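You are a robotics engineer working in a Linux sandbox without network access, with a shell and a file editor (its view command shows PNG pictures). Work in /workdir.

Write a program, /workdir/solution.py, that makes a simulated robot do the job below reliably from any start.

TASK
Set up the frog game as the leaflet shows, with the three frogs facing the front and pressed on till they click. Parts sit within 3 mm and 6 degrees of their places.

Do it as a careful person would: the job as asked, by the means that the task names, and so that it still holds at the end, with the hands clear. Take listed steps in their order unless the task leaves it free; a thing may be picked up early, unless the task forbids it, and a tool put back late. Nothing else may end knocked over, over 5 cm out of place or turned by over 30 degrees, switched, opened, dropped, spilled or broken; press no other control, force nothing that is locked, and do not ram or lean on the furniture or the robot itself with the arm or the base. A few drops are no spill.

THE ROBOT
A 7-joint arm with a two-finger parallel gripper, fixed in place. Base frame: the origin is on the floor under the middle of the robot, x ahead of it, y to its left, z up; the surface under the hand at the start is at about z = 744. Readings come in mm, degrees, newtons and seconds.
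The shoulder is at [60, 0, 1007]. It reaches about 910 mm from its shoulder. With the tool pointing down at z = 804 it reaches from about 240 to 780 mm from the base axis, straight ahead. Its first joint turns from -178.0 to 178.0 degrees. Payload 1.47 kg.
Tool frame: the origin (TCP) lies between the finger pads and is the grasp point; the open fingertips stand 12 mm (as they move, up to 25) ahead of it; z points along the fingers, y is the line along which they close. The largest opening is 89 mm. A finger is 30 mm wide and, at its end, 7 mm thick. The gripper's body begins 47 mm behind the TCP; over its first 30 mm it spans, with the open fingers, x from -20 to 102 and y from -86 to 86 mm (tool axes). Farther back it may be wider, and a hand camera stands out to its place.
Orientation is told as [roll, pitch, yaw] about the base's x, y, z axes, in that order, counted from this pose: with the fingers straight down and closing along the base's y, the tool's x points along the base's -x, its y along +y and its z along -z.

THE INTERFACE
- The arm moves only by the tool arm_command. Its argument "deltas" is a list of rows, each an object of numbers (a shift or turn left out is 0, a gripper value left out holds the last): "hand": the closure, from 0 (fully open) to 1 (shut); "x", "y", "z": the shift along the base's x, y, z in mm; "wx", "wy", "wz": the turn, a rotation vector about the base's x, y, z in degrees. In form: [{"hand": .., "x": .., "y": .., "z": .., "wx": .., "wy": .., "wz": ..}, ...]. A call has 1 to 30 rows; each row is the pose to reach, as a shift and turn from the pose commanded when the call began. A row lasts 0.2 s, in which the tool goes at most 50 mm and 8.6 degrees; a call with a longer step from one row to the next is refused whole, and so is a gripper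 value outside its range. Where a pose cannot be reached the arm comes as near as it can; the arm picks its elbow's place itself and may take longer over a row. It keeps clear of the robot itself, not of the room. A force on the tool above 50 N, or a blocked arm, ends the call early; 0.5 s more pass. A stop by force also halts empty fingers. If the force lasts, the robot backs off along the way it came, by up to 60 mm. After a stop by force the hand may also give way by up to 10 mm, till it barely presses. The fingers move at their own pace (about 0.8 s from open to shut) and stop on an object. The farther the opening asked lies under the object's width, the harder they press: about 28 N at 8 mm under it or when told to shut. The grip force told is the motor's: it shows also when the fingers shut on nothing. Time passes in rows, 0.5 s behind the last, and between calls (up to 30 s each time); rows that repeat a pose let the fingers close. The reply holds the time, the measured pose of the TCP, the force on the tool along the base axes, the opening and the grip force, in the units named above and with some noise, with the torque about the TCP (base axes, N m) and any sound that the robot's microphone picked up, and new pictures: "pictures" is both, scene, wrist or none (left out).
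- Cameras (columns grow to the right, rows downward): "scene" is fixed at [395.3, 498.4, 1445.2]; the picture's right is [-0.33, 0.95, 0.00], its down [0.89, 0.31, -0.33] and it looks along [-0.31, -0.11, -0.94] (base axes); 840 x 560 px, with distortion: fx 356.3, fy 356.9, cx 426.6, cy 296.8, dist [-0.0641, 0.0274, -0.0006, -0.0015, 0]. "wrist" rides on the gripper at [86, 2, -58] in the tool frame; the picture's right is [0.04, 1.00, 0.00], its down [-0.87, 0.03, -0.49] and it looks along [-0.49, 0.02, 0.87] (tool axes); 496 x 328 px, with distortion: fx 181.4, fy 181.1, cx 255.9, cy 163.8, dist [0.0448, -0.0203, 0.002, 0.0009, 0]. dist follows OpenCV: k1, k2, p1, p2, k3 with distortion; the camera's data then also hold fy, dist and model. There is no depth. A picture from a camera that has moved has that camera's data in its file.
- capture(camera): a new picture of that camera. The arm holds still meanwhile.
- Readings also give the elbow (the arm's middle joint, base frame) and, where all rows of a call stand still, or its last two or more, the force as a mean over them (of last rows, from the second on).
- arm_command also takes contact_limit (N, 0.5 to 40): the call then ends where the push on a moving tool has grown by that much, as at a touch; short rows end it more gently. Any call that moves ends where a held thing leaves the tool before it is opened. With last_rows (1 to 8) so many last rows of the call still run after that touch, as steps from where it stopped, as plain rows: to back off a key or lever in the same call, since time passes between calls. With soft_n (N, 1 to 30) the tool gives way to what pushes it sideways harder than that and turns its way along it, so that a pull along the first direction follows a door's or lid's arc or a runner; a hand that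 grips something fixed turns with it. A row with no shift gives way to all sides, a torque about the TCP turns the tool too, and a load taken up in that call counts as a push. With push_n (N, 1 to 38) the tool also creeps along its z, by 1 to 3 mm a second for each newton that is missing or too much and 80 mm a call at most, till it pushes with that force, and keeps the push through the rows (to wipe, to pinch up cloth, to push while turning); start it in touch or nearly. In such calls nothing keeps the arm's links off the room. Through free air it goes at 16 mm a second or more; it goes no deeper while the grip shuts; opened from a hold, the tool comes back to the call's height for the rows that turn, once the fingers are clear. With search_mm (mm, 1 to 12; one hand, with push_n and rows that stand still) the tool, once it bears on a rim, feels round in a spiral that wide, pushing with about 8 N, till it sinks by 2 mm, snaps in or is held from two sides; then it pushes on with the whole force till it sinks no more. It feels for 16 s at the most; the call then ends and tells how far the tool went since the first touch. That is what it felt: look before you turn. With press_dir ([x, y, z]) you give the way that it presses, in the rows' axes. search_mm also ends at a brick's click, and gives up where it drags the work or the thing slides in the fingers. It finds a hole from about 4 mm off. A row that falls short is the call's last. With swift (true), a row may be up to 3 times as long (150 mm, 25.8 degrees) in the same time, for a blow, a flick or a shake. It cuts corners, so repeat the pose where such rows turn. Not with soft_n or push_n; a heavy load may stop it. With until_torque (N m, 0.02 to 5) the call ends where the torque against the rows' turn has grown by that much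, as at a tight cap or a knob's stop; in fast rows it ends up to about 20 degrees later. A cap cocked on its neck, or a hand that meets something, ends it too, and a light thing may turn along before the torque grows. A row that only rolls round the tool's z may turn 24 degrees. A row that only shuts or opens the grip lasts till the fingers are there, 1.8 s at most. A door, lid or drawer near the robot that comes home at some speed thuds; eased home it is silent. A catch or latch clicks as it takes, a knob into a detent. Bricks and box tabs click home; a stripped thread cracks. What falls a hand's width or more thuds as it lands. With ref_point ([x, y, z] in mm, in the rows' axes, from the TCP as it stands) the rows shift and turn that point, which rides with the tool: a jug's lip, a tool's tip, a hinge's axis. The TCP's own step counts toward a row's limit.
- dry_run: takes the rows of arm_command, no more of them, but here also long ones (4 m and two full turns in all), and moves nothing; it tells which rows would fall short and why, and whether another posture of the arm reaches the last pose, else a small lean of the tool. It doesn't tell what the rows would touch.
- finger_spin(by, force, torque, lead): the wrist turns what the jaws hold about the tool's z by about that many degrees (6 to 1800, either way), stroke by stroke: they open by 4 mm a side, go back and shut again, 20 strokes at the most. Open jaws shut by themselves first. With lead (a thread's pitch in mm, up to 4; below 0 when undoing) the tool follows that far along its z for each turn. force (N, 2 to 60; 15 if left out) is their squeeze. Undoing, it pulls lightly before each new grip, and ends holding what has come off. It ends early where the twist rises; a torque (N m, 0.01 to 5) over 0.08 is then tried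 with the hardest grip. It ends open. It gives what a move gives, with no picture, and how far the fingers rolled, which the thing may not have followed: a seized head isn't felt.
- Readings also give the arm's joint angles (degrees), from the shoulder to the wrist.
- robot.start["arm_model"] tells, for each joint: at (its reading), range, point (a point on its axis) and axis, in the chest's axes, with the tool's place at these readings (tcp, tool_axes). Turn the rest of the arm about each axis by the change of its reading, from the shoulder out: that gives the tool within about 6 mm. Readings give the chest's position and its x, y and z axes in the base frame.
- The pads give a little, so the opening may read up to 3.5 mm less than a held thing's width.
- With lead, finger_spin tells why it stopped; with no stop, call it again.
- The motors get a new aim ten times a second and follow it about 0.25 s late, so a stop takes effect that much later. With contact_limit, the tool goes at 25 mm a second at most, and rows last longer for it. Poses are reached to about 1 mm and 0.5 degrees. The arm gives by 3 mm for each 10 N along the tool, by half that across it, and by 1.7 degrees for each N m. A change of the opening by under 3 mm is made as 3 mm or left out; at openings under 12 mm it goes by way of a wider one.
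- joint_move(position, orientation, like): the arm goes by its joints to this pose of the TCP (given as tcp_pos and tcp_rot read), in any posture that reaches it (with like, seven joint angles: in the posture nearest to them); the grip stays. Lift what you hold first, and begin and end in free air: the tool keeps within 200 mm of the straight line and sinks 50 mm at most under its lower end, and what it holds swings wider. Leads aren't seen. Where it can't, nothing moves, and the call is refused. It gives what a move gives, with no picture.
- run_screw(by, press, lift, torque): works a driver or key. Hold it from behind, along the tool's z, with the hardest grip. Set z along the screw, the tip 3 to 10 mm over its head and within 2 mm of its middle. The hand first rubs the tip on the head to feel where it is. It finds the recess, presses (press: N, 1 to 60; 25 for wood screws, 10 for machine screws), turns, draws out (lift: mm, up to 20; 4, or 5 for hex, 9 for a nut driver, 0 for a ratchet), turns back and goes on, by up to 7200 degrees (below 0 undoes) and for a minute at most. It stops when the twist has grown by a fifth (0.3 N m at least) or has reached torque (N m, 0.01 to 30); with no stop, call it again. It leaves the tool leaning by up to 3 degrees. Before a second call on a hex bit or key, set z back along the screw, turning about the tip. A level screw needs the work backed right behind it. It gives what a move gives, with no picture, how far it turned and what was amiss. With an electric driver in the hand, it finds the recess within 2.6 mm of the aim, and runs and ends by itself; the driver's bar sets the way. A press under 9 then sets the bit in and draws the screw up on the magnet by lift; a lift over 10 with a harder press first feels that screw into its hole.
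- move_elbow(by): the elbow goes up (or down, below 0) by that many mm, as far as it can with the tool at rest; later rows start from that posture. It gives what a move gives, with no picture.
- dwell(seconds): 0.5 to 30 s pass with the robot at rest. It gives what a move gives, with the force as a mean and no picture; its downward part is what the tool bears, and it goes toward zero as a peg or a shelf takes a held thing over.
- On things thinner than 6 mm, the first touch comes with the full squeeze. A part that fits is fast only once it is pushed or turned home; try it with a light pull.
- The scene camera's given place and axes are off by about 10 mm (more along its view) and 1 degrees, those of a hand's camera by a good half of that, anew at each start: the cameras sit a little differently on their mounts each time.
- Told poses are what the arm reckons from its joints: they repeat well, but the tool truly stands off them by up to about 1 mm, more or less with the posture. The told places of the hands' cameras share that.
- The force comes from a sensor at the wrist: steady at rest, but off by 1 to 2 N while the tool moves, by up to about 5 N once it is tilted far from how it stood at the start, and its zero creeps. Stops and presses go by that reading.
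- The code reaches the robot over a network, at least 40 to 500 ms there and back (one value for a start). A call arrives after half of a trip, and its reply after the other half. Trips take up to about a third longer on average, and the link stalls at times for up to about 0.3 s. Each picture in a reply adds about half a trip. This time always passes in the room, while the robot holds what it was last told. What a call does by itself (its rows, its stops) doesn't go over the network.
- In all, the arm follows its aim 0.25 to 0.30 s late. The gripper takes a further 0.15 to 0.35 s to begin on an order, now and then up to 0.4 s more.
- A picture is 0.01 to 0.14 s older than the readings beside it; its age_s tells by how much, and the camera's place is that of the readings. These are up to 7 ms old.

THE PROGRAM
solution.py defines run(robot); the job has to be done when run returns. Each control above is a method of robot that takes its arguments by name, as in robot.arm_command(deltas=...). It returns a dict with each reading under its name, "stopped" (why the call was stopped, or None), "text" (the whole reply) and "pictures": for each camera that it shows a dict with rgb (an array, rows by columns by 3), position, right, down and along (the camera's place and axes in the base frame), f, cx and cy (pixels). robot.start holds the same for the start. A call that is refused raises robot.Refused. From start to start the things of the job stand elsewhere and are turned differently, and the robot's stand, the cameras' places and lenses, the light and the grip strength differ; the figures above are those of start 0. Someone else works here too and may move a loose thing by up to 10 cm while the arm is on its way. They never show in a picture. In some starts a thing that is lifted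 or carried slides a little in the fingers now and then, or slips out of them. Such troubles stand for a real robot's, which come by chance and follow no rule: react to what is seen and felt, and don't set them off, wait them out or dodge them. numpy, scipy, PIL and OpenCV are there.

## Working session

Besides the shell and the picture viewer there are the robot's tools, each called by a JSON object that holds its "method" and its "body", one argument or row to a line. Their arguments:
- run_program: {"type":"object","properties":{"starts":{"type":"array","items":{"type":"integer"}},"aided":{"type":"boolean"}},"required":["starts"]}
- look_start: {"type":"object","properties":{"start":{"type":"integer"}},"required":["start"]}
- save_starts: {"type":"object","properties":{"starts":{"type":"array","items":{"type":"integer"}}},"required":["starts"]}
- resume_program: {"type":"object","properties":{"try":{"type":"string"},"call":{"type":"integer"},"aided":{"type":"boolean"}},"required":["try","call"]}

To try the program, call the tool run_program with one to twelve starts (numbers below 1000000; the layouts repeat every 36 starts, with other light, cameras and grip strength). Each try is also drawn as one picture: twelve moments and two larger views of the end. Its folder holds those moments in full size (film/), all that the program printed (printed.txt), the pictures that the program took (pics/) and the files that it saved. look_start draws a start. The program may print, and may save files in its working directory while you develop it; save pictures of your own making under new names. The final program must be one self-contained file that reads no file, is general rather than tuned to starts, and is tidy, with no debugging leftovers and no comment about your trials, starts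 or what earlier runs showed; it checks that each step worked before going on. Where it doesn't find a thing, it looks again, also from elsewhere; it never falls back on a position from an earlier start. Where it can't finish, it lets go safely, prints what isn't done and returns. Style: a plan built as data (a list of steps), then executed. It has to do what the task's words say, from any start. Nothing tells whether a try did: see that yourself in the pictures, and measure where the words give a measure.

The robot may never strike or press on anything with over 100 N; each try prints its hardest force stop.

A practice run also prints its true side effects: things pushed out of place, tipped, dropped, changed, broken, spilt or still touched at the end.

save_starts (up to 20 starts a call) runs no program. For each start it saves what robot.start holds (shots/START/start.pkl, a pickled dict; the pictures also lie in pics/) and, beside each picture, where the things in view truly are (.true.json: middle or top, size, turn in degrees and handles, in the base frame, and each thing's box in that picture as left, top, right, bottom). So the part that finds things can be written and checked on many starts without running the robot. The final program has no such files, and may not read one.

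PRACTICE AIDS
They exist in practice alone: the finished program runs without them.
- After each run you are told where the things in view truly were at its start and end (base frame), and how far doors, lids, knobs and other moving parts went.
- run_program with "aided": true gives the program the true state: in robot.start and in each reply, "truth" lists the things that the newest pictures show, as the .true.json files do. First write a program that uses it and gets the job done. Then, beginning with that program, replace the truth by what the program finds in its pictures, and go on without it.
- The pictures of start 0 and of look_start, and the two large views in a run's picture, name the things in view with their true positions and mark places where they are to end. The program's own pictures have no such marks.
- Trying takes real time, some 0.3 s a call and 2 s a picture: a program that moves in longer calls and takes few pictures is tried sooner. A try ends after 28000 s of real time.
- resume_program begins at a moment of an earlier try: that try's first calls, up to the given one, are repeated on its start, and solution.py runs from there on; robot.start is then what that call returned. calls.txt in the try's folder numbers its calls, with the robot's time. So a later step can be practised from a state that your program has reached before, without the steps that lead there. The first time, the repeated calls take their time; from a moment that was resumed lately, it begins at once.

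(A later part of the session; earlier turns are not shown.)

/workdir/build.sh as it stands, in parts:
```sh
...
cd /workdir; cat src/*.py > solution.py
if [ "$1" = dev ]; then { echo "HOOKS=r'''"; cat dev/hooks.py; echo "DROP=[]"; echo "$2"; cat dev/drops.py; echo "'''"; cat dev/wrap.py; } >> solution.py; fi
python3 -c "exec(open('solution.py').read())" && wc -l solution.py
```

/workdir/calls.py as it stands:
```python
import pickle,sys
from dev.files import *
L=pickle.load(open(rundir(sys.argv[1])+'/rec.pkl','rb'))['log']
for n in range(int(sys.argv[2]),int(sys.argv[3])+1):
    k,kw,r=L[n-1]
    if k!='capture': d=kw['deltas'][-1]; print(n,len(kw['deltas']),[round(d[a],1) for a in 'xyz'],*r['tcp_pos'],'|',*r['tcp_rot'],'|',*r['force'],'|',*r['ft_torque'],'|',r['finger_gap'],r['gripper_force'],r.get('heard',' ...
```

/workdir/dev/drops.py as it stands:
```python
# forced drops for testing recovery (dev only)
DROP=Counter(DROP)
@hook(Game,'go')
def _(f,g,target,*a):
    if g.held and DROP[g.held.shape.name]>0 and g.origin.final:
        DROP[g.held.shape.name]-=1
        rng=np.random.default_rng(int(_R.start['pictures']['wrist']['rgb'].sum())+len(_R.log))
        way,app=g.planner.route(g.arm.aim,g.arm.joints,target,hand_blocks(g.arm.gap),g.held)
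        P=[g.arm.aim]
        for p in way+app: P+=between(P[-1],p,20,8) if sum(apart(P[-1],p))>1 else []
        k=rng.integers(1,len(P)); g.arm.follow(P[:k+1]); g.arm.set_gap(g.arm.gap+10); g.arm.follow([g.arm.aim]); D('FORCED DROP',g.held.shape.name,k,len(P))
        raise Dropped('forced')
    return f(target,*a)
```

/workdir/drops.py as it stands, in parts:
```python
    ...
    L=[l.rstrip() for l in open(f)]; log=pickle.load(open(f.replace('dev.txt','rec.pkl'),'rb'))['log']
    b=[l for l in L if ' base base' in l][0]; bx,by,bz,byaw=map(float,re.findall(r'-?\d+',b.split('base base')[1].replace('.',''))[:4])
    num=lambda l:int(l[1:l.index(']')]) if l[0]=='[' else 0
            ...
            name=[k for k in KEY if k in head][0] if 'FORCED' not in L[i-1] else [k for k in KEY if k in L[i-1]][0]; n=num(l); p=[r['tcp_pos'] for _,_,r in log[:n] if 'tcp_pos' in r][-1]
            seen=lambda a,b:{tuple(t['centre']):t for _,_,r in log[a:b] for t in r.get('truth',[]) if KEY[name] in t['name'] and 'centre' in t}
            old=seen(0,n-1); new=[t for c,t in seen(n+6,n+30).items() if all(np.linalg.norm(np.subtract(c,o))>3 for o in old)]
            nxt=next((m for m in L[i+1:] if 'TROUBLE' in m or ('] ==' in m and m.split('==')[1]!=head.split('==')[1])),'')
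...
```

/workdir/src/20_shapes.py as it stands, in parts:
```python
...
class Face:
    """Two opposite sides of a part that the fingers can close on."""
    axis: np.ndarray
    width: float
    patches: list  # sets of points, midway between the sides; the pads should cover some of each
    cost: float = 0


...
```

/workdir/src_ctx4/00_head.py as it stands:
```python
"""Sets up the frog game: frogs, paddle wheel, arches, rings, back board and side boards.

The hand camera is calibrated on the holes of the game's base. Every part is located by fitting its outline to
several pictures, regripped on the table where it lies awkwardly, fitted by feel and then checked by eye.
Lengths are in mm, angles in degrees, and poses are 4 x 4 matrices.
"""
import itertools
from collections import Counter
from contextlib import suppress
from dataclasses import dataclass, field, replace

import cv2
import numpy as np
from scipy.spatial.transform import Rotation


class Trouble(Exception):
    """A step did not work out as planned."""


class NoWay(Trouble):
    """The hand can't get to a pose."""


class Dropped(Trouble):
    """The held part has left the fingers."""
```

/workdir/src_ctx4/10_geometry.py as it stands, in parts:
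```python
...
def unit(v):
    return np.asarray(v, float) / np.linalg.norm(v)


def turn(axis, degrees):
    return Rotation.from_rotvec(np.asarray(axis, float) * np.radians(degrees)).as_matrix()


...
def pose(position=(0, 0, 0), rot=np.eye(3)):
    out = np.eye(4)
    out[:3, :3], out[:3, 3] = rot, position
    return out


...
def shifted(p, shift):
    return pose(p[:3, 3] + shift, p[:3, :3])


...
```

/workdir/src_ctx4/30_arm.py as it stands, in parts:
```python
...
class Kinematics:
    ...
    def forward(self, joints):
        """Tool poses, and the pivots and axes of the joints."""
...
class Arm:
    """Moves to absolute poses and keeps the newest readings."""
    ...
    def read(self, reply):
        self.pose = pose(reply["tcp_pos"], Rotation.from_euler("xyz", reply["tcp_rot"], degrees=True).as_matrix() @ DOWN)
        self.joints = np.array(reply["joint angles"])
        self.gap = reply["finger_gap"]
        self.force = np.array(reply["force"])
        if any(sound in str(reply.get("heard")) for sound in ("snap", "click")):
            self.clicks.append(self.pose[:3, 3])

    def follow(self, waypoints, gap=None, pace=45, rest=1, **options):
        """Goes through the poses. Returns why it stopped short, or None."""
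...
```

```bash
cd /workdir && python3 - <<'E'
s=open('drops.py').read()
s=s.replace("    b=[l for","    if not any(' base base' in l for l in L): continue\n    b=[l for")
s=s.replace("old=seen(0,n-1); new=[t for c,t in seen(n+6,n+30).items() if all(np.linalg.norm(np.subtract(c,o))>3 for o in old)]","old=seen(0,n-1); new=sorted(seen(n+3,n+32).values(),key=lambda t:min([np.linalg.norm(np.subtract(t['centre'],o)) for o in old]+[999]))")
s=s.replace("for _,_,r in log[a:b] for t","for k,_,r in log[a:b] if k=='capture' for t")
open('drops.py','w').write(s)
E
python3 drops.py 020 019 018 017 016| grep NAT; echo; python3 drops.py 020 019| grep -v NAT | awk '{$1=$1};1' | sed 's/the fingers//; s/paddle //' | cut -c1-88 | sort -k3,3 | grep -v "ring.*OK\|frog.*OK"
```

```text
109 160 NAT green frog (375,17,71) -> (410,-37,-49) t89 !!  in recover the hand was held up (out 
138 287 NAT silver ring (209,-336,71) -> (211,-336,-61) t0 OK
138 303 NAT silver ring (209,-335,-18) -> (106,-90,14) t0 OK
108 95 NAT green frog (79,53,67) -> (92,35,29) t25 !!  in recover the green frog is not wher
108 220 NAT gold frog (405,138,39) -> (537,89,-15) t89 OK
109 259 NAT gold ring (253,-161,-16) -> (-104,-88,70) t0 OK
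142 473 NAT side board (-284,123,189) -> (-235,99,-46) t90 !!  in recover the side board is not wher
123 203 NAT side board (-139,0,147) -> (-139,9,75) t1 OK
125 135 NAT green frog (452,-282,19) -> (449,-290,-52) t90 OK
125 297 NAT gold frog (381,-334,1) -> (387,-332,-38) t0 OK
125 461 NAT arch (180,-297,75) -> (74,-24,17) t0 OK
128 104 NAT green frog (535,-48,63) -> (520,114,-55) t136 !!  in recover the hand was held up (out 
128 687 NAT back board (-153,-21,164) -> (-190,33,20) t105 OK
131 548 NAT silver ring (277,-251,71) -> OK
131 588 NAT silver ring (276,-252,70) -> OK
132 409 NAT gold ring (445,176,53) -> (445,177,-65) t0 OK
133 46 NAT green frog (369,272,91) -> (390,79,-49) t92 OK
134 654 NAT gold ring (-20,-47,115) -> (-332,-212,-802) t0 OK

112 49 arch (58,5,117) -> (187,-1,-37) t176 !! in recover the arch is not where it w
117 51 arch (259,-9,90) -> (-75,-24,61) t0 OK
118 46 arch (167,-42,122) -> (247,181,-39) t0 !! in recover the arch is not where it w
121 44 arch (35,0,124) -> (-91,56,9) t77 OK
123 51 arch (202,24,116) -> (-72,-23,61) t1 !! in recover the hand was held up (out
124 56 arch (-6,-23,143) -> (140,0,34) t90 OK
125 475 arch (74,-24,124) -> (74,-24,17) t0 OK
127 294 arch (-27,-14,170) -> (-164,8,-36) t158 OK
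127 336 arch (-70,-22,92) -> (-68,-52,4) t90 !!  can't get at the arch
128 325 arch (86,7,146) -> (-153,198,-43) t131 OK
128 365 arch (56,14,151) -> (67,-7,-776) t0 !!  can't get at the arch
131 337 arch (-9,-27,135) -> (-139,20,4) t90 OK
131 394 arch (146,72,155) -> (72,59,14) t110 !!  can't get at the arch
133 384 arch (222,151,101) -> (189,118,-51) t66 OK
133 424 arch (74,115,134) -> (-2,271,-36) t1 OK
134 382 arch (245,10,103) -> (233,-5,-37) t177 OK
134 422 arch (62,34,149) -> (151,-6,-803) t90 OK
136 377 arch (218,17,127) -> (211,-178,-805) t90 OK
136 445 arch (328,4,96) -> (208,-19,-39) t173 !!  did not get hold of the a
112 242 back board (0,97,161) -> (0,96,91) t0 OK
117 127 back board (0,101,197) -> (-1,101,50) t0 !! in recover the back board is not whe
118 214 back board (0,101,137) -> (-1,101,50) t0 OK
121 117 back board (-173,46,198) -> (-251,33,-45) t90 !!  can't get at the back boa
123 140 back board (0,97,170) -> (1,98,48) t0 !! in recover the back board is not wher
124 145 back board (0,98,135) -> (0,99,49) t0 OK
125 682 back board (-128,198,135) -> (-110,184,-7) t22 OK
127 592 back board (-206,45,189) -> (-175,51,-11) t59 OK
128 596 back board (-147,46,174) -> (-138,85,6) t83 !! no back board is to be seen
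131 673 back board (-88,45,206) -> !! there is no clear way
132 576 back board (-124,54,192) -> (-162,72,9) t67 !! the hand was held up (stopped in 
133 837 back board (-43,62,211) -> (-14,117,4) t69 OK
134 845 back board (-211,-33,130) -> (-212,-33,1) t0 OK
136 827 back board (0,100,203) -> (0,100,50) t0 !! in recover the hand was held up (out
127 49 green frog (113,118,73) -> (106,146,-51) t123 !! the green frog has moved
112 287 side board (-139,12,126) -> (-139,5,73) t0 OK
117 213 side board (-144,14,176) -> (-145,9,74) t0 OK
118 234 side board (-312,48,87) -> (-146,10,75) t0 OK
121 150 side board (-230,21,108) -> (-141,10,73) t0 OK
123 185 side board (-266,-12,116) -> (-161,-6,-25) t10 OK
124 164 side board (-179,-8,145) -> (-246,-67,-63) t90 OK
125 746 side board (-163,141,199) -> (-171,93,-25) t0 OK
125 787 side board (-269,234,123) -> (-267,237,-5) t0 OK
127 701 side board (-161,-14,130) -> (-195,51,-45) t65 OK
127 744 side board (-151,11,172) -> (-188,-3,-38) t67 !!  can't get at the side boa
128 740 side board (-155,16,129) -> (-212,11,-6) t107 OK
131 778 side board (-265,52,90) -> OK
131 820 side board (-142,12,89) -> OK
132 671 side board (-146,-5,113) -> (-247,23,-24) t56 OK
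132 713 side board (-175,23,129) -> (-186,36,7) t67 !!  can't get at the side boa
133 920 side board (-236,-183,61) -> (-272,-223,-18) t0 OK
133 963 side board (-207,24,92) -> (-251,14,-62) t90 OK
134 911 side board (-204,15,160) -> (-213,41,-44) t90 OK
134 952 side board (-139,15,143) -> (-139,9,43) t0 OK
136 900 side board (-185,-6,123) -> (-191,-43,-25) t0 OK
136 942 side board (-184,-28,114) -> (-192,-61,-25) t0 OK
128 220 silver ring (510,34,71) -> (512,43,-61) t0 !!  can't get at the green fr
133 668 silver ring (258,66,88) -> (269,53,-51) t0 !! the silver ring has shifted in the
125 375 wheel (9,51,148) -> (42,94,14) t180 !!  don't go over the paddle
127 237 wheel (14,-40,120) -> (-1,-31,12) t90 !!  can't get at the paddle w
128 174 wheel (457,2,53) -> (413,-8,-52) t0 OK
131 266 wheel (338,-85,64) -> (314,-91,-54) t180 !!  don't go over the paddle
132 293 wheel (-6,-79,112) -> (12,-83,14) t0 !!  don't go over the paddle
133 334 wheel (-12,-15,141) -> (0,-2,17) t55 !!  can't get at the paddle w
134 316 wheel (29,17,135) -> (111,13,14) t90 !!  can't get at the paddle w
136 285 wheel (0,-39,136) -> (0,-40,25) t18 !!  don't go over the paddle
```

```bash
cd /workdir; grep -n "OOR\|blocked\|POSTURE" runs/020_start*/dev.txt runs/019_start*/dev.txt | cut -c1-150; python3 - <<'E'
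import pickle
for r,a,b in (('020_start128',105,135),('020_start136',828,860)):
    L=pickle.load(open('runs/%s/rec.pkl'%r,'rb'))['log']
    for i in range(a,b):
        n,k,rep=L[i]
        if n=='arm_command' and 'out of reach' in rep['text']:
            p=[x for x in L[:i] if x[0]=='arm_command'][-1][2]
            print(r,i+1,len(k['deltas']),p['tcp_pos'],p['tcp_rot'],p['joint angles'],'->',rep['tcp_pos'],rep['tcp_rot'],rep['joint angles'],k['deltas'][-1]); print([l for l in rep['text'].split('\n') if 'reach' in l])
E
```

```text
runs/020_start125/dev.txt:75:[191]   POSTURE [ 22.  59.   0.  69. -56.  85. 138.] [ 55.  76. -58.  72.  -1.  69. 114.]
runs/020_start125/dev.txt:112:[290]   POSTURE [ 24.  65.   0.  60. -49.  95. 135.] [ 54.  83. -64.  62.  10.  84. 108.]
runs/020_start125/dev.txt:141:[384]   POSTURE [ 11. -18.   0. 128.   0.  65.  -0.] [ 69. -29. -49. 127. -24.  70.  19.]
runs/020_start125/dev.txt:142:[387]   POSTURE [-14. -18.   0. 128.   0.  65.  -0.] [ 53. -34. -55. 126. -30.  73.  25.]
runs/020_start125/dev.txt:143:[389]   POSTURE [ -7.   9.   0. 108.   0.  42.  -0.] [ 111.  -22. -110.  106.  -30.   47.   19.]
runs/020_start125/dev.txt:144:[392]   POSTURE [ 13.   9.   0. 108.   0.  42.  -0.] [ 68.  16. -60. 107.  21.  44. -14.]
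runs/020_start128/dev.txt:1:[25]   POSTURE [ -3. -15.   0. 134.   0.  56.  -0.] [ 55. -26. -52. 133. -24.  61.  20.]
runs/020_start128/dev.txt:45:[107]        OOR  F [-1.7, -0.1, -1.4]
runs/020_start128/dev.txt:96:[266]   POSTURE [  61.   24.    0.  102.    0.   53. -167.] [  15.   38.   56.  101.  -36.   61. -144.]
runs/020_start128/dev.txt:157:[409]   POSTURE [ 94. -18.   0. 128.   0.  65.  -0.] [ 36. -29.  48. 127.  24.  69. -20.]
runs/020_start128/dev.txt:165:[442]   POSTURE [  24.   58.    0.   59.   66.   70. -110.] [ -4.  72.  58.  62.   8.  52. -90.]
runs/020_start128/dev.txt:168:[447]   POSTURE [ 68.  48.   0.  79.  63.  28. -87.] [ 36.  59.  44.  84.  -9.  15. -45.]
runs/020_start128/dev.txt:200:[525]   POSTURE [ 51.  -5.   0. 135.   0.  49.   3.] [115. -10. -63. 135. -12.  50.  12.]
runs/020_start128/dev.txt:205:[535]   POSTURE [ 44.  -3.   0. 134.  19.  52.  71.] [103.  -6. -59. 134.  12.  51.  76.]
runs/020_start128/dev.txt:319:[809]     10   OOR  F [-0.1, 0.2, 0.3]
runs/020_start131/dev.txt:158:[396]        OOR  F [0.1, -0.6, 0.0]
runs/020_start131/dev.txt:218:[583]   POSTURE [ 32.  -9.   0. 154.   0.  35. -47.] [-26. -16.  60. 153.  24.  37. -65.]
runs/020_start131/dev.txt:224:[592]   POSTURE [ 96. -15.   0. 134.   0.  56.   0.] [ 40. -25.  50. 133.  23.  60. -19.]
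runs/020_start131/dev.txt:225:[614]   POSTURE [  81.   12.    0.  102.  -16.   63. -102.] [ 28.  22.  61. 100. -36.  70. -89.]
runs/020_start131/dev.txt:226:[616]   POSTURE [  34.   19.    0.  113.   64.   74. -130.] [ -27.   46.   73.  117.   23.   49. -106.]
runs/020_start131/dev.txt:231:[619]   POSTURE [ 61.  -7.   0. 150.   5.  33. -37.] [-12. -24.  75. 148.  41.  42. -64.]
runs/020_start131/dev.txt:232:[621]   POSTURE [  66.   -7.    0.  153.  -20.   23. -131.] [   9.  -14.   61.  153.   10.   22. -152.]
runs/020_start131/dev.txt:235:[624]   POSTURE [  64.    2.    0.  143.    0.   36. -133.] [   3.    3.   61.  142.   -5.   36. -130.]
runs/020_start131/dev.txt:262:[675]        OOR  F [0.8, -0.4, 0.0]
runs/020_start132/dev.txt:31:[59]   POSTURE [-46.  14.   0. 119.  20.  42. 100.] [  7.  25. -58. 117.  46.  52.  84.]
runs/020_start132/dev.txt:281:[653]        OOR  F [-0.3, 0.1, 0.2]
runs/020_start132/dev.txt:286:[658]     10   OOR  F [0.0, 0.4, 0.1]
runs/020_start132/dev.txt:307:[722]   POSTURE [-25. -15.   0. 134.   0.  56.  -0.] [ 37. -28. -55. 132. -27.  62.  22.]
runs/020_start132/dev.txt:308:[725]   POSTURE [-50. -15.   0. 134.   0.  56.  -0.] [ 20. -35. -60. 132. -34.  66.  28.]
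runs/020_start132/dev.txt:309:[727]   POSTURE [-43.  11.   0. 112.   0.  34.  -0.] [  77.  -26. -113.  110.  -38.   42.   25.]
runs/020_start132/dev.txt:310:[730]   POSTURE [-23.  11.   0. 112.   0.  34.  -0.] [  96.  -26. -113.  110.  -38.   42.   25.]
runs/020_start132/dev.txt:311:[733]   POSTURE [ -3.  11.   0. 112.   0.  34.  -0.] [ 117.  -26. -114.  110.  -37.   41.   24.]
runs/020_start133/dev.txt:50:[128]   POSTURE [ 10. -18.   0. 128.   0.  65.  -0.] [ 70. -30. -50. 126. -25.  70.  21.]
runs/020_start133/dev.txt:51:[131]   POSTURE [-15. -18.   0. 128.   0.  65.  -0.] [ 54. -36. -56. 126. -32.  74.  27.]
runs/020_start133/dev.txt:52:[133]   POSTURE [ -8.   9.   0. 108.   0.  42.  -0.] [ 108.  -22. -109.  106.  -31.   47.   20.]
runs/020_start133/dev.txt:53:[136]   POSTURE [ 12.   9.   0. 108.   0.  42.  -0.] [ 68.  17. -62. 107.  22.  44. -14.]
runs/020_start133/dev.txt:70:[185]   POSTURE [  7.  -7.   0. 147.  -7.  39.  71.] [ 63. -13. -57. 146. -24.  42.  83.]
runs/020_start133/dev.txt:73:[190]   POSTURE [  0.  -1.   0. 147.   0.  32.  86.] [ 61.  -1. -61. 147.  -3.  32.  89.]
runs/020_start133/dev.txt:90:[227]   POSTURE [ 46.   1.   0. 132.  -0.  47.  36.] [124.   4. -78. 132.   6.  47.  32.]
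runs/020_start133/dev.txt:96:[235]   POSTURE [ 53.   4.   0. 120. -13.  66. -47.] [120.  11. -71. 120.  -2.  65. -56.]
runs/020_start133/dev.txt:99:[237]   POSTURE [ 46.  -2.   0. 130.   0.  52.  36.] [142.  15. -98. 130.  18.  54.  22.]
runs/020_start133/dev.txt:110:[268]   POSTURE [ 15. -16.   0. 134.   0.  56.  -0.] [ 78. -30. -56. 133. -28.  62.  23.]
runs/020_start133/dev.txt:111:[271]   POSTURE [-10. -16.   0. 134.   0.  56.  -0.] [ 60. -36. -61. 132. -35.  66.  28.]
runs/020_start133/dev.txt:112:[273]   POSTURE [ -3.  11.   0. 112.   0.  34.  -0.] [ 116.  -27. -112.  110.  -38.   41.   25.]
runs/020_start133/dev.txt:113:[276]   POSTURE [ 17.  11.   0. 112.   0.  34.  -0.] [ 137.  -26. -113.  110.  -38.   41.   25.]
runs/020_start133/dev.txt:114:[279]   POSTURE [ 37.  11.   0. 112.   0.  34.  -0.] [ 88.  20. -56. 111.  27.  38. -18.]
runs/020_start133/dev.txt:263:[739]   POSTURE [ 18.  -8.   0. 161.  34.  17. -69.] [ 66. -14. -56. 163.  -1.  14. -44.]
runs/020_start133/dev.txt:303:[822]      row 12: the arm was blocked (arm near the robot's body)    F [-2.1, -0.8, 0.2]
runs/020_start133/dev.txt:304:[822] TROUBLE the hand was held up (stopped in row 12: the arm was blocked (arm near the robot's body))
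runs/020_start133/dev.txt:313:[848]   POSTURE [-18. -16.   0. 134.   0.  56.  -0.] [ 46. -30. -57. 133. -29.  63.  23.]
runs/020_start133/dev.txt:314:[850]   POSTURE [-11.  11.   0. 112.   0.  34.  -0.] [ 41.  20. -57. 111.  28.  38. -19.]
runs/020_start134/dev.txt:1:[23]   POSTURE [ 18. -16.   0. 134.  -0.  56.   0.] [ 75. -26. -51. 133. -23.  61.  19.]
runs/020_start134/dev.txt:2:[26]   POSTURE [ -7. -16.   0. 134.  -0.  56.   0.] [ 58. -31. -57. 133. -30.  63.  24.]
runs/020_start134/dev.txt:3:[28]   POSTURE [ -0.  11.   0. 112.  -0.  34.   0.] [ 53.  20. -57. 111.  28.  38. -18.]
runs/020_start134/dev.txt:27:[59]   POSTURE [ 28. -17.   0. 131.  -0.  61.   0.] [ 84. -27. -49. 130. -23.  65.  19.]
runs/020_start134/dev.txt:28:[62]   POSTURE [  3. -17.   0. 131.  -0.  61.   0.] [ 68. -33. -55. 130. -30.  68.  25.]
runs/020_start134/dev.txt:29:[64]   POSTURE [ 10.  10.   0. 110.  -0.  38.   0.] [ 66.  19. -61. 109.  26.  42. -17.]
runs/020_start134/dev.txt:99:[232]   POSTURE [ 10. -18.   0. 128.  -0.  65.   0.] [ 70. -30. -50. 126. -25.  70.  21.]
runs/020_start134/dev.txt:100:[235]   POSTURE [-15. -18.   0. 128.  -0.  65.   0.] [ 54. -36. -55. 126. -32.  74.  26.]
runs/020_start134/dev.txt:101:[237]   POSTURE [ -8.   9.   0. 108.  -0.  42.   0.] [ 110.  -22. -110.  106.  -30.   47.   20.]
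runs/020_start134/dev.txt:102:[240]   POSTURE [ 12.   9.   0. 108.  -0.  42.   0.] [ 67.  16. -60. 107.  21.  44. -13.]
runs/020_start134/dev.txt:227:[586]   POSTURE [ 90. -18.   0. 128.  -0.  65.   0.] [ 32. -29.  49. 127.  24.  70. -20.]
runs/020_start136/dev.txt:173:[517]   POSTURE [  5.  24.   0. 118. -33.  33.  90.] [ 69.  53. -67. 116.  49.  40.  34.]
runs/020_start136/dev.txt:179:[528]   POSTURE [  1.  18.   0. 119.   0.  38.  -0.] [ 53.  31. -56. 117.  37.  46. -25.]
runs/020_start136/dev.txt:182:[531]   POSTURE [ -1.  29.   0. 107.   0.  44.  59.] [ 48.  47. -59. 104.  49.  58.  29.]
runs/020_start136/dev.txt:185:[538]   POSTURE [ 26. -12.   0. 151.   0.  42. -69.] [ 90. -27. -64. 149. -33.  49. -44.]
runs/020_start136/dev.txt:193:[548]   POSTURE [-17.   5.   0. 145.  55.  71. -62.] [ 78. -41. -98. 149.  17.  48. -32.]
runs/020_start136/dev.txt:199:[565]   POSTURE [-32. -18.   0. 128.   0.  65.  -0.] [ 32. -32. -53. 126. -28.  72.  23.]
runs/020_start136/dev.txt:200:[567]   POSTURE [-25.   9.   0. 108.   0.  42.  -0.] [ 32.  18. -63. 106.  24.  46. -16.]
runs/020_start136/dev.txt:201:[569]   POSTURE [ -5.   9.   0. 108.   0.  42.  -0.] [ 47.  15. -56. 107.  19.  44. -12.]
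runs/020_start136/dev.txt:298:[820]   POSTURE [55. 45.  0. 64. -0. 70. 79.] [ 85.  60. -60.  61.  49.  82.  58.]
runs/020_start136/dev.txt:305:[834]   POSTURE [ 30. -17.   0. 131.   0.  61.  -0.] [ 89. -28. -51. 130. -25.  66.  20.]
runs/020_start136/dev.txt:306:[837]   POSTURE [  5. -17.   0. 131.   0.  61.  -0.] [ 72. -34. -57. 129. -32.  69.  26.]
runs/020_start136/dev.txt:307:[840]   POSTURE [-20. -17.   0. 131.   0.  61.  -0.] [ 54. -41. -60. 128. -38.  73.  31.]
runs/020_start136/dev.txt:308:[842]   POSTURE [-13.  10.   0. 110.   0.  38.  -0.] [ 101.  -31. -104.  108.  -43.   48.   28.]
runs/020_start136/dev.txt:309:[845]   POSTURE [  7.  10.   0. 110.   0.  38.  -0.] [ 122.  -28. -106.  108.  -39.   46.   26.]
runs/020_start136/dev.txt:310:[848]   POSTURE [ 27.  10.   0. 110.   0.  38.  -0.] [ 144.  -25. -109.  108.  -36.   45.   24.]
runs/020_start136/dev.txt:311:[851]   POSTURE [ 50.  10.   0. 110.   0.  38.  -0.] [ 168.  -24. -111.  108.  -34.   44.   22.]
runs/020_start136/dev.txt:312:[857]   POSTURE [ 37.   3.   0. 111.  -3.  61.  32.] [113.  19. -84. 110.  19.  64.  16.]
runs/020_start136/dev.txt:313:[860]   POSTURE [ 23.  -3.   0. 122.  17.  58.  98.] [ 112.   29. -101.  119.   46.   73.   77.]
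runs/020_start136/dev.txt:314:[862]        OOR  F [0.4, 0.4, -0.3]
runs/020_start136/dev.txt:317:[863]        OOR  F [0.3, 0.7, -0.3]
runs/020_start136/dev.txt:319:[864]     10   OOR  F [0.1, 0.7, -0.2]
runs/020_start136/dev.txt:321:[865]   POSTURE [ 57.  10.   0. 110. -50.  67. 109.] [124.  33. -79. 113. -15.  51.  87.]
runs/020_start136/dev.txt:344:[911]   POSTURE [-26. -18.   0. 128.   0.  65.  -0.] [ 37. -31. -52. 126. -27.  71.  22.]
runs/020_start136/dev.txt:345:[913]   POSTURE [-19.   9.   0. 108.   0.  42.  -0.] [ 38.  17. -62. 107.  22.  44. -14.]
runs/020_start136/dev.txt:370:[984]   POSTURE [  47.   29.    0.   90.    0.   61. -138.] [   5.   43.   58.   88.  -38.   70. -115.]
runs/019_start112/dev.txt:1:[22]   POSTURE [ 30. -15.   0. 134.  -0.  56.  -0.] [ 85. -25. -50. 133. -22.  60.  18.]
runs/019_start112/dev.txt:2:[25]   POSTURE [  5. -15.   0. 134.  -0.  56.  -0.] [ 68. -30. -56. 133. -28.  63.  23.]
runs/019_start112/dev.txt:3:[27]   POSTURE [ 12.  11.   0. 112.  -0.  34.  -0.] [ 64.  20. -56. 111.  27.  38. -18.]
runs/019_start112/dev.txt:42:[97]   POSTURE [ 85.  55.   0.  66. -82.  33. 102.] [113.  65. -48.  72. -22.  12.  77.]
runs/019_start112/dev.txt:54:[139]   POSTURE [  2. -15.   0. 134.  -0.  56.  -0.] [ 61. -27. -53. 133. -26.  61.  20.]
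runs/019_start112/dev.txt:62:[169]   POSTURE [ 41. -17.   0. 131.  -0.  61.  -0.] [ 97. -27. -49. 130. -23.  65.  19.]
runs/019_start112/dev.txt:63:[172]   POSTURE [ 16. -17.   0. 131.  -0.  61.  -0.] [ 81. -33. -56. 129. -30.  68.  24.]
runs/019_start112/dev.txt:64:[174]   POSTURE [ 23.  10.   0. 110.  -0.  38.  -0.] [ 78.  19. -61. 109.  26.  41. -17.]
runs/019_start117/dev.txt:70:[138]   POSTURE [ 29.  61.   0.  52. -70.  36.  89.] [ 54.  73. -56.  57.   7.  22.  56.]
runs/019_start117/dev.txt:75:[150]   POSTURE [  2. -17.   0. 131.  -0.  61.   0.] [ 58. -27. -48. 130. -23.  65.  19.]
runs/019_start117/dev.txt:79:[168]   POSTURE [ 27.  71.   0.  33. -61.  41.  77.] [ 43.  77. -53.  38.   3.  32.  59.]
runs/019_start118/dev.txt:85:[239]   POSTURE [  83.   15.    0.  124.   83.   27. -112.] [ 14.  39.  67. 132.  -8.   1. -47.]
runs/019_start118/dev.txt:89:[241]   POSTURE [ 80.  27.   0.  91.  29.  57. -86.] [ 34.  44.  62.  91. -18.  55. -59.]
runs/019_start118/dev.txt:92:[246]   POSTURE [  92.   42.    0.   72.   -0.   66. -132.] [  60.   55.   55.   70.  -44.   76. -111.]
runs/019_start118/dev.txt:95:[252]   POSTURE [  78.   20.    0.  100.   -0.   60. -164.] [  26.   40.   68.   97.  -40.   71. -139.]
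runs/019_start123/dev.txt:1:[11]   POSTURE [ 31.   8.   0. 111.  -0.  61.  -0.] [ 85.  14. -58. 110.  14.  63. -10.]
runs/019_start123/dev.txt:2:[23]   POSTURE [ -9. -15.   0. 134.  -0.  56.  -0.] [ 49. -27. -52. 133. -25.  61.  20.]
runs/019_start123/dev.txt:3:[26]   POSTURE [-34. -15.   0. 134.  -0.  56.  -0.] [ 33. -33. -59. 132. -32.  64.  26.]
runs/019_start123/dev.txt:4:[28]   POSTURE [-27.  11.   0. 112.  -0.  34.  -0.] [  95.  -24. -116.  110.  -34.   40.   23.]
runs/019_start123/dev.txt:21:[40]   POSTURE [-10.   1.   0. 132. -19.  51. -70.] [ 45.   2. -56. 132. -18.  51. -71.]
runs/019_start123/dev.txt:22:[42]   POSTURE [-18.  12.   0. 115.  -0.  68.  -0.] [ 38.  23. -62. 115.  20.  71. -16.]
runs/019_start123/dev.txt:25:[44]   POSTURE [-18.   2.   0. 135.   0.  42.  41.] [ 63.  17. -82. 134.  24.  46.  23.]
runs/019_start123/dev.txt:31:[57]   POSTURE [  7.  21.   0. 107.  -0.  67.  -0.] [ 59.  39. -63. 105.  33.  75. -24.]
runs/019_start123/dev.txt:34:[59]   POSTURE [ -5. -24.   0. 158. -19.  50. -66.] [ 128.   36. -130.  159.   16.   50.  -93.]
runs/019_start123/dev.txt:35:[61]   POSTURE [-12. -36.   0. 168.  -4.  44.  37.] [ 125.   48. -133.  165.   40.   54.    4.]
runs/019_start123/dev.txt:38:[63]        OOR  F [-0.3, 0.3, -0.1]
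runs/019_start123/dev.txt:41:[64]   POSTURE [ -6.   6.   0. 125. -19.  52. -70.] [  70.   34.  -83.  124.   24.   54. -102.]
runs/019_start123/dev.txt:42:[66]   POSTURE [-14.  17.   0. 108.  -0.  70.  -0.] [ 48.  50. -80. 104.  43.  86. -32.]
runs/019_start123/dev.txt:45:[68]   POSTURE [-14.   8.   0. 128.   0.  44.  45.] [ 63.  56. -90. 123.  61.  72.   3.]
runs/019_start123/dev.txt:48:[75]   POSTURE [ 39.  14.   0. 112.  -0.  55. -54.] [103.  39. -76. 109.  41.  66. -82.]
runs/019_start123/dev.txt:55:[86]   POSTURE [  28.   -7.    0.  148.   86.   28. -117.] [ 138.   19. -114.  148.   93.   44. -118.]
runs/019_start123/dev.txt:59:[88]   POSTURE [ 50.   1.   0. 129. -18.  54. -66.] [135.  30. -90. 129.  19.  55. -94.]
runs/019_start123/dev.txt:60:[90]   POSTURE [  44.  -17.    0.  152.  -16.   34. -131.] [ 172.   27. -126.  152.   22.   35. -159.]
runs/019_start123/dev.txt:63:[92]   POSTURE [ 47. -16.   0. 149. -18.  52. -63.] [ 164.   33. -118.  149.   18.   52.  -92.]
runs/019_start123/dev.txt:64:[94]   POSTURE [ 34. -25.   0. 157.  -4.  44.  35.] [ 165.   37. -130.  155.   33.   51.    7.]
runs/019_start123/dev.txt:67:[97]   POSTURE [  32.   -9.    0.  156.   -0.   32. -134.] [ 154.   17. -118.  156.   26.   36. -153.]
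runs/019_start123/dev.txt:70:[104]   POSTURE [-29.  26.   0. 112.  -0.  42.   1.] [ 117.  -32. -143.  111.  -26.   45.   19.]
runs/019_start123/dev.txt:74:[110]   POSTURE [ 50.   1.   0. 129. -18.  54. -66.] [147. -20. -92. 127. -39.  64. -50.]
runs/019_start123/dev.txt:75:[113]   POSTURE [  44.  -17.    0.  152.  -16.   34. -131.] [117. -46. -68. 147. -64.  61. -96.]
runs/019_start123/dev.txt:80:[116]   POSTURE [ 50.   1.   0. 129. -18.  54. -66.] [128.   6. -79. 130. -12.  52. -70.]
runs/019_start123/dev.txt:81:[119]   POSTURE [  44.  -16.    0.  152.  -16.   34. -131.] [ 104.  -31.  -59.  149.  -52.   48. -105.]
runs/019_start123/dev.txt:86:[122]   POSTURE [ 49.  -8.   0. 142. -21.  44. -93.] [105. -14. -55. 141. -36.  49. -82.]
runs/019_start124/dev.txt:1:[10]   POSTURE [ 38.  -3.   0. 122.   0.  61.  -0.] [107.  -8. -66. 122.  -8.  62.   6.]
runs/019_start124/dev.txt:2:[21]   POSTURE [ 23. -16.   0. 134.   0.  56.  -0.] [ 82. -27. -53. 133. -25.  61.  20.]
runs/019_start124/dev.txt:3:[24]   POSTURE [ -2. -16.   0. 134.   0.  56.  -0.] [ 65. -32. -58. 132. -32.  64.  26.]
runs/019_start124/dev.txt:4:[27]   POSTURE [-27. -16.   0. 134.   0.  56.  -0.] [ 47. -39. -62. 132. -38.  68.  31.]
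runs/019_start124/dev.txt:5:[29]   POSTURE [-20.  11.   0. 112.   0.  34.  -0.] [  97.  -31. -108.  110.  -44.   44.   29.]
runs/019_start124/dev.txt:6:[32]   POSTURE [  0.  11.   0. 112.   0.  34.  -0.] [ 118.  -28. -110.  110.  -41.   42.   27.]
runs/019_start124/dev.txt:7:[35]   POSTURE [ 20.  11.   0. 112.   0.  34.  -0.] [ 140.  -27. -112.  110.  -38.   42.   25.]
runs/019_start124/dev.txt:8:[38]   POSTURE [ 43.  11.   0. 112.   0.  34.  -0.] [ 163.  -26. -113.  111.  -37.   41.   24.]
runs/019_start124/dev.txt:25:[44]   POSTURE [  6.  11.   0. 116. -18.  56. -72.] [ 67.  24. -66. 117.   9.  54. -92.]
runs/019_start124/dev.txt:26:[46]   POSTURE [-1. 23.  0. 97.  0. 75. -0.] [ 49.  43. -67.  95.  35.  84. -25.]
runs/019_start124/dev.txt:29:[48]   POSTURE [ -1.  12.   0. 120.   0.  48.  41.] [ 68.  45. -80. 116.  50.  65.   7.]
020_start128 107 30 [679.4, 36.3, 894.2] [-44.8, -0.1, -152.0] [-12.2, 72.9, 7.7, 21.1, 29.8, 112.4, -31.1] -> [679.3, 36.5, 894.2] [-44.8, -0.1, -152.0] [-12.2, 72.9, 7.6, 21.2, 29.8, 112.4, -31.1] {'x': -478.0531, 'y': 419.338, 'z': 134.2582, 'wx': -25.0415, 'wy': -31.1985, 'wz': 44.5672, 'hand': 0.0}
['out of reach, approached as far as the arm can: row 4 (row 4: the arm is stretched; short by 31.0 mm and 2.0 degrees)']
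```

```bash
cd /workdir; cat src/00_head.py src/10_geometry.py src/20_shapes.py src/30_arm.py > solution.py && cat >> solution.py <<'E'
def run(robot):
    arm=Arm(robot); t=[robot.start['t']]
    def show(tag,r):
        print(tag,'%.1fs'%(r['t']-t[0]),r['tcp_pos'],np.round(r['tcp_rot']),np.round(r['joint angles']),r['stopped'],r['text'].split('\n')[0][:60]); t[0]=r['t']; arm.read(r); arm.aim=arm.pose
    def swing(a):
        P=[pose((60,0,0),turn(Z,b))@pose((-60,0,0))@arm.aim for b in np.linspace(0,a,12)]; arm.follow(P); show('swing',robot.dwell(seconds=.5))
    r=robot.start; show('start',r)
    show('elbow',robot.move_elbow(by=200))
    show('joint',robot.joint_move(position=r['tcp_pos'],orientation=r['tcp_rot'],like=[27,10,0,110,0,38,0]))
    swing(-30); show('elbow',robot.move_elbow(by=200)); swing(70); show('elbow',robot.move_elbow(by=200))
    arm.follow([shifted(arm.aim,-60*unit((arm.aim[:3,3]-(60,0,0))*(1,1,0)))]); swing(-70); show('elbow',robot.move_elbow(by=200))
    show('elbow',robot.move_elbow(by=200))
E
```

```text
(no output)
```

{"method": "resume_program", "body": {
  "try": "019_start124",
  "call": 35
}}

```text
start 124: the program ran to its end; ended at 130 s after 13 calls; force stops 0; side effects: none; picture: runs/023_start124/film.png
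truly, at the start (base frame, mm): yellow back board middle [285.0, 515.0, 817.0], turned -130.0 degrees; blue side board middle [244.0, 552.0, 797.0], turned 50.0 degrees; blue side board middle [201.0, 588.0, 797.0], turned 50.0 degrees; red paddle wheel middle [668.0, 65.0, 762.0], turned -146.0 degrees; white arch middle [525.0, -40.0, 784.0], turned 138.0 degrees; white arch middle [556.0, -6.0, 784.0], turned 138.0 degrees; gold throwing ring middle [744.0, 64.0, 754.0], turned 103.0 degrees; gold throwing ring middle [325.0, 152.0, 754.0], turned 154.0 degrees; silver throwing ring middle [582.0, 119.0, 754.0], turned 133.0 degrees; silver throwing ring middle [387.0, 17.0, 754.0], turned -139.0 degrees; large gold frog middle [672.0, 192.0, 769.0], turned -60.0 degrees; small green frog middle [688.0, 15.0, 772.0], turned -74.0 degrees; small green frog middle [749.0, -3.0, 765.0], turned -97.0 degrees; frog game base middle [410.0, 276.0, 800.0], turned -32.0 degrees; arch holder middle [541.0, -23.0, 758.0], turned -42.0 degrees
truly, at the end (base frame, mm): yellow back board middle [285.0, 515.0, 817.0], turned -130.0 degrees; blue side board middle [244.0, 552.0, 797.0], turned 50.0 degrees; blue side board middle [201.0, 588.0, 797.0], turned 50.0 degrees; red paddle wheel middle [668.0, 65.0, 762.0], turned -146.0 degrees; white arch middle [525.0, -40.0, 784.0], turned 138.0 degrees; white arch middle [556.0, -6.0, 784.0], turned 138.0 degrees; gold throwing ring middle [744.0, 64.0, 754.0], turned 103.0 degrees; gold throwing ring middle [325.0, 152.0, 754.0], turned 154.0 degrees; silver throwing ring middle [582.0, 119.0, 754.0], turned 133.0 degrees; silver throwing ring middle [387.0, 17.0, 754.0], turned -139.0 degrees; large gold frog middle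 [672.0, 192.0, 769.0], turned -60.0 degrees; small green frog middle [688.0, 15.0, 772.0], turned -74.0 degrees; small green frog middle [749.0, -3.0, 765.0], turned -97.0 degrees; arch holder middle [541.0, -23.0, 758.0], turned -42.0 degrees; frog game base middle [410.0, 276.0, 800.0], turned -32.0 degrees
start 0.0s [622.8, 207.4, 957.1] [   0.   22. -160.] [ 140.  -27. -112.  110.  -38.   42.   25.] None t: 101.6
elbow 1.3s [622.9, 207.0, 957.3] [   0.   22. -160.] [ 154.  -17. -131.  112.  -22.   37.   14.] None t: 102.9
joint 3.5s [623.0, 207.4, 956.4] [   0.   22. -159.] [ 24.  12.  -4. 112.   2.  34.  -2.] None t: 106.4
swing 4.6s [650.8, -102.0, 956.8] [ -0.  22. 170.] [  6.  12. -17. 112.   6.  35.  -5.] None t: 111.0
elbow 1.0s [650.8, -102.0, 956.8] [ -0.  22. 170.] [  6.  12. -17. 112.   6.  35.  -5.] None t: 112.0
swing 6.8s [358.0, 520.5, 956.8] [   0.   22. -120.] [ 44.  12.  17. 112.  -7.  35.   4.] None t: 118.8
elbow 1.0s [358.0, 520.5, 956.8] [   0.   22. -120.] [ 44.  12.  17. 112.  -7.  35.   4.] None t: 119.8
swing 8.1s [592.2, -91.7, 957.0] [  0.  22. 171.] [  5.   1. -15. 126.   0.  32.  -1.] None t: 127.9
elbow 1.0s [592.2, -91.7, 957.0] [  0.  22. 171.] [  5.   1. -15. 126.   0.  32.  -1.] None t: 128.9
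elbow 1.1s [592.2, -91.7, 957.0] [  0.  22. 171.] [  5.   1. -15. 126.   0.  32.  -1.] None t: 130.0
```

```bash
cd /workdir && cat > dev/t_k.py <<'E'
from dev.lib import *
R=Rec('020/128'); K=R.P.kinematics
q=np.tile([0.,60,0,0,0,60,0],(8,1)); q[:,3]=[0,8,14,20,26,32,40,50]; T,pv,_=K.forward(q); print(np.linalg.norm(pv[:,5]-pv[:,1],axis=1).round(1), K.low,K.high)
import pickle
for r,i in (('020_start128',107),('020_start128',809),('020_start131',396),('020_start131',675),('020_start132',653),('020_start136',862),('020_start133',822)):
    L=pickle.load(open('runs/%s/rec.pkl'%r,'rb'))['log']; n,k,rep=L[i-1]; p=[x for x in L[:i-1] if x[0]=='arm_command'][-1][2]
    print(r[-3:],i,len(k['deltas']),np.round(p['joint angles']),'->',np.round(rep['tcp_pos']),np.round(rep['joint angles']),[l.split(':',1)[1] for l in rep['text'].split('\n') if 'out of reach' in l])
E
python3 -m dev.t_k; python3 calls.py 020/128 103 110
```

```text
[635.9 643.3 646.8 648.5 648.5 646.7 641.6 630.8] [-161. -102. -161.    8. -161.   14. -180.] [161. 104. 161. 178. 161. 164. 180.]
128 107 30 [-12.  73.   8.  21.  30. 112. -31.] -> [679.  36. 894.] [-12.  73.   8.  21.  30. 112. -31.] [' row 4 (row 4: the arm is stretched; short by 31.0 mm and 2.0 degrees)']
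128 809 2 [ 91.  75. -12.  17.  12.  88.  76.] -> [ 67. 719. 860.] [ 92.  72. -12.  22.  12.  86.  76.] [' row 1 (row 1: the arm is stretched; short by 35.0 mm and 0.0 degrees)']
131 396 5 [ 35.  54.  10.  46.  35.  98. -28.] -> [453. 510. 994.] [ 34.  66.  12.  20.  33. 110. -21.] [' row 4 (row 4: the arm is stretched; short by 10.0 mm and 0.0 degrees)']
131 675 5 [ 63.  44.  27.  48. -18.  91. -17.] -> [ 223.  633. 1057.] [ 70.  53.  22.  24. -18. 105. -20.] [' row 4 (row 4: the arm is stretched; short by 8.0 mm and 0.0 degrees)']
132 653 5 [ 20.  57.  41.  41. -23. 104. -70.] -> [546. 385. 959.] [ 29.  64.  36.  20. -23. 114. -74.] [' row 2 (row 2: the arm is stretched; short by 6.0 mm and 0.0 degrees)']
136 862 26 [ 112.   29. -101.  119.   46.   73.   77.] -> [374. 268. 949.] [ 175.   41. -122.  156.    4.   22.   57.] [" row 23 (row 23: the arm would meet the robot's body; short by 6.0 mm and 3.0 degrees)"]
133 822 12 [  88.   36.    6.   96.   54.   54. -115.] -> [-171.  628.  833.] [105.  48.   3.  68.   9.  64. -98.] []
103 2 [0.0, 0.0, 20.0] 650.2 27.1 781.4 | -0.3 -31.1 125.7 | -0.8 -0.2 -1.5 | 0.06 -0.07 -0.05 | 37.6 27.9 
104 30 [17.9, 72.7, 79.6] 665.6 65.2 861.1 | -45.0 -0.6 -151.3 | -1.5 -0.4 -1.5 | 0.17 -0.08 -0.16 | 25.6 0.1 thud
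105 1 [0.0, 0.0, 0.0] 665.5 65.3 861.1 | -45.0 -0.7 -151.4 | -1.5 -0.2 -1.6 | 0.17 -0.08 -0.16 | 51.6 0.1 
106 5 [15.6, -27.8, 31.8] 679.4 36.3 894.2 | -44.8 -0.1 -152.0 | -1.7 -0.1 -1.6 | 0.16 -0.1 -0.16 | 51.6 0.1 
107 30 [-478.1, 419.3, 134.3] 679.3 36.5 894.2 | -44.8 -0.1 -152.0 | -1.7 -0.1 -1.4 | 0.15 -0.11 -0.17 | 88.4 0.1 
108 25 [-188.6, 437.4, -10.0] 490.4 474.4 884.2 | -0.2 -15.2 -72.7 | 1.1 0.0 0.7 | 0.03 0.17 -0.04 | 88.4 0.0 
109 3 [0.0, 0.0, -40.0] 490.6 474.5 843.7 | -0.3 -15.2 -72.7 | 1.0 0.1 0.8 | 0.02 0.16 -0.04 | 88.4 0.0 
```

```bash
cd /workdir && python3 lg.py 020/133 | awk -F'[][]' '$2>=668 && $2<=826' | cut -c1-150;  python3 lg.py 020/132 | awk -F'[][]' '$2>=576 && $2<=665' | cut -c1-150
```

```text
[668] FORCED DROP silver ring 23 37
[668] TROUBLE forced
[668] let go: off [ 0. 0. 126.3 0. 0. 0. ] F [ 0. 0. -0.2]
[696] hunt arch [505. 186. 782.] yaw170 up 0.16
[696] hunt silver ring [ 19. 391. 751.] yaw-137 up[-1. -0. 0.3] 0.16
[696] STOCK 13 views; missing ['arch', 'silver ring'] leaflet [504. 574. 777.] yaw-42 up[ 0. -0.6 0.8] board holder [ 72. 576. 750.] ya
[723] refit/take_stock paddle wheel [ 0.2 -1. -0. -0. -0. -0. ] 0.27 <err [-1.7 2.5] top-9.2 y0.6 t0/55>
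[723] hunt arch [497. 141. 782.] yaw169 up 0.16
[723] hunt paddle wheel [296. 381. 820.] yaw49 up 0.32 <err [-0.7 1. ] top-9.2 y0.9 t0/55>
[723] hunt silver ring [377. 781. 756.] yaw104 up[0.9 0.2 0.3] 0.21 <err [-18.6 653.8] top11.6 y0.0 t75/0>
[723] STOCK 13 views; missing ['arch'] leaflet [504. 574. 777.] yaw-42 up[ 0. -0.6 0.8] board holder [ 72. 576. 750.] yaw50 up arch hol
[727] refit/follow_up silver ring [-0.5 -0.2 0. -0. 0. -0.1] 0.37 <err [ 1.6 -0.1] top-0.3 y0.0 t0/0>
[727] hunt silver ring [400. 114. 745.] yaw-10 up 0.35 <err [ 1.2 -0.3] top-0.5 y0.0 t0/0>
[730] refit/pick silver ring [-0.7 0.1 0. -0. 0. 0. ] 0.33 <err [1. 0.1] top-0.3 y0.0 t0/0>
[735] fit/check_hold 1 [ 0.5 -0. -0. 0. -0.1 0. ] 0.33 <err [0.4 0.1] top-0.3 y0.0 t0/0>
[735] HOLD True [-3.3 -0.1 -6.8 0. 15.9 -0. ] <err [-0.1 -0.8] top-3.6 y0.0 t16/0>
[737] fit/check_hold 1 [-0.4 0.1 0.3 -0. 0.2 -0. ] 0.38 <err [0.5 0.5] top-13.4 y0.0 t0/16>
[737] HOLD False [0. 0. 0. 0. 0. 0.] <err [0.5 0.5] top-13.4 y0.0 t0/16>
[737] TROUBLE the silver ring has shifted in the fingers
[740] fit/check_hold 1 [-1.2 -0. 0.5 0. -0.3 0. ] 0.42 <err [0.2 0.4] top-12.9 y0.0 t0/16>
[741] let go: off [ 0.3 -0.1 -3.5 -0.1 0.1 -0.2] F [-0.1 -0.2 -0.4]
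[747] refit/follow_up silver ring [-0.4 -1.8 0. 0. -0. -0. ] 0.27 <err [ 1.9 -1.4] top-0.2 y0.0 t0/0>
[747] hunt silver ring [398. 114. 745.] yaw1 up 0.20
[755] fit/check_hold 1 [ 0.1 0.1 -0.1 -0. 0.2 -0. ] 0.26 <err [-0.7 0.2] top-0.6 y0.0 t0/0>
[781] == upper silver ring on the right post
[786] refit/follow_up silver ring [-0.2 -0.4 1.2 0. 0. 0. ] 0.16 <err [148.6 511.4] top-85.4 y0.0 t75/55>
[786] hunt
[786] TROUBLE the silver ring is not where it was
[813] hunt arch [507. 185. 782.] yaw170 up 0.22 <err [ -58.6 -246.2] top5.9 y-44.4 t0/1>
[813] hunt silver ring [-199. 622. 750.] yaw-48 up[0.3 0.9 0.4] 0.27 <err [-430. 358.3] top-50.6 y0.0 t68/0>
[818] refit/follow_up silver ring [-0.3 0.5 -1. 0. 0. 0. ] 0.27 <err [-429.4 359.3] top-50.6 y0.0 t68/0>
[818] hunt silver ring [-187. 612. 759.] yaw126 up[ 0.5 -0.8 0.2] 0.15
[818] TROUBLE the fingers can't get at the silver ring
[822] row 12: the arm was blocked (arm near the robot's body) F [-2.1, -0.8, 0.2]
[822] TROUBLE the hand was held up (stopped in row 12: the arm was blocked (arm near the robot's body))
[823] == back board
[576] FORCED DROP back board 11 26
[576] TROUBLE forced
[576] let go: off [-0.1 0. 85.2 0. 0. 0. ] F [-0.1 0.6 0.2]
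[606] hunt back board [572. 434. 824.] yaw170 up 0.16
[606] STOCK 13 views; missing ['back board'] leaflet [819. 257. 785.] yaw-80 up[ 0. -0.6 0.8] board holder [583. 493. 760.] yaw169 up a
[632] hunt back board [651. 362. 831.] yaw28 up[-0.3 0.9 0.4] 0.28 <err [ 0.7 -0.6] top-3.6 y0.0 t67/67>
[636] refit/follow_up back board [ 0. -0.1 -0.1 -0.1 -0.1 -0. ] 0.58 <err [ 0.7 -0.6] top-3.6 y0.0 t67/67>
[636] hunt back board [648. 358. 827.] yaw30 up[-0.3 0.9 0.4] 0.28 <err [-1.7 -4.3] top-12.9 y0.0 t65/67>
[640] refit/follow_up back board [ 0.1 -0.2 0.1 -0.1 -0. 0. ] 0.58 <err [ 0.9 -0.7] top-3.7 y0.0 t67/67>
[640] hunt back board [648. 358. 827.] yaw30 up[-0.3 0.9 0.4] 0.29 <err [-1.8 -4.6] top-13.8 y0.0 t65/67>
[640] pick cost 13.2 lean 18>39 axis x final True width 40.0 gap 54.0
[643] refit/pick back board [-0.2 -1.1 2.4 0.5 -1.2 -0.5] 0.40 <err [ 2. -3.] top-3.7 y0.0 t67/67>
[647] row 11: the force on the tool passed its limit at 60 N (the readings a F [0.6, 0.2, 0.6]
[647] TROUBLE the hand was held up (stopped in row 11: the force on the tool passed its limit at 60 N (the readings are from after the 
[650] 7 row 2: touch F [0.0, 0.8, -0.6]
[652] thud F [0.1, 0.6, 0.3]
[653] OOR F [-0.3, 0.1, 0.2]
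[657] refit/follow_up back board [ 1.2 0.6 -0.5 0. 0. 0.1] 0.19 <err [ 28.8 -12.1] top102.3 y0.0 t67/73>
[657] hunt back board [572. 436. 824.] yaw170 up 0.22 <err [-48.4 53.1] top-0.2 y-33.6 t0/73>
[657] TROUBLE the back board is not where it was
[658] 10 OOR F [0.0, 0.4, 0.1]
[658] == side board on the left
```

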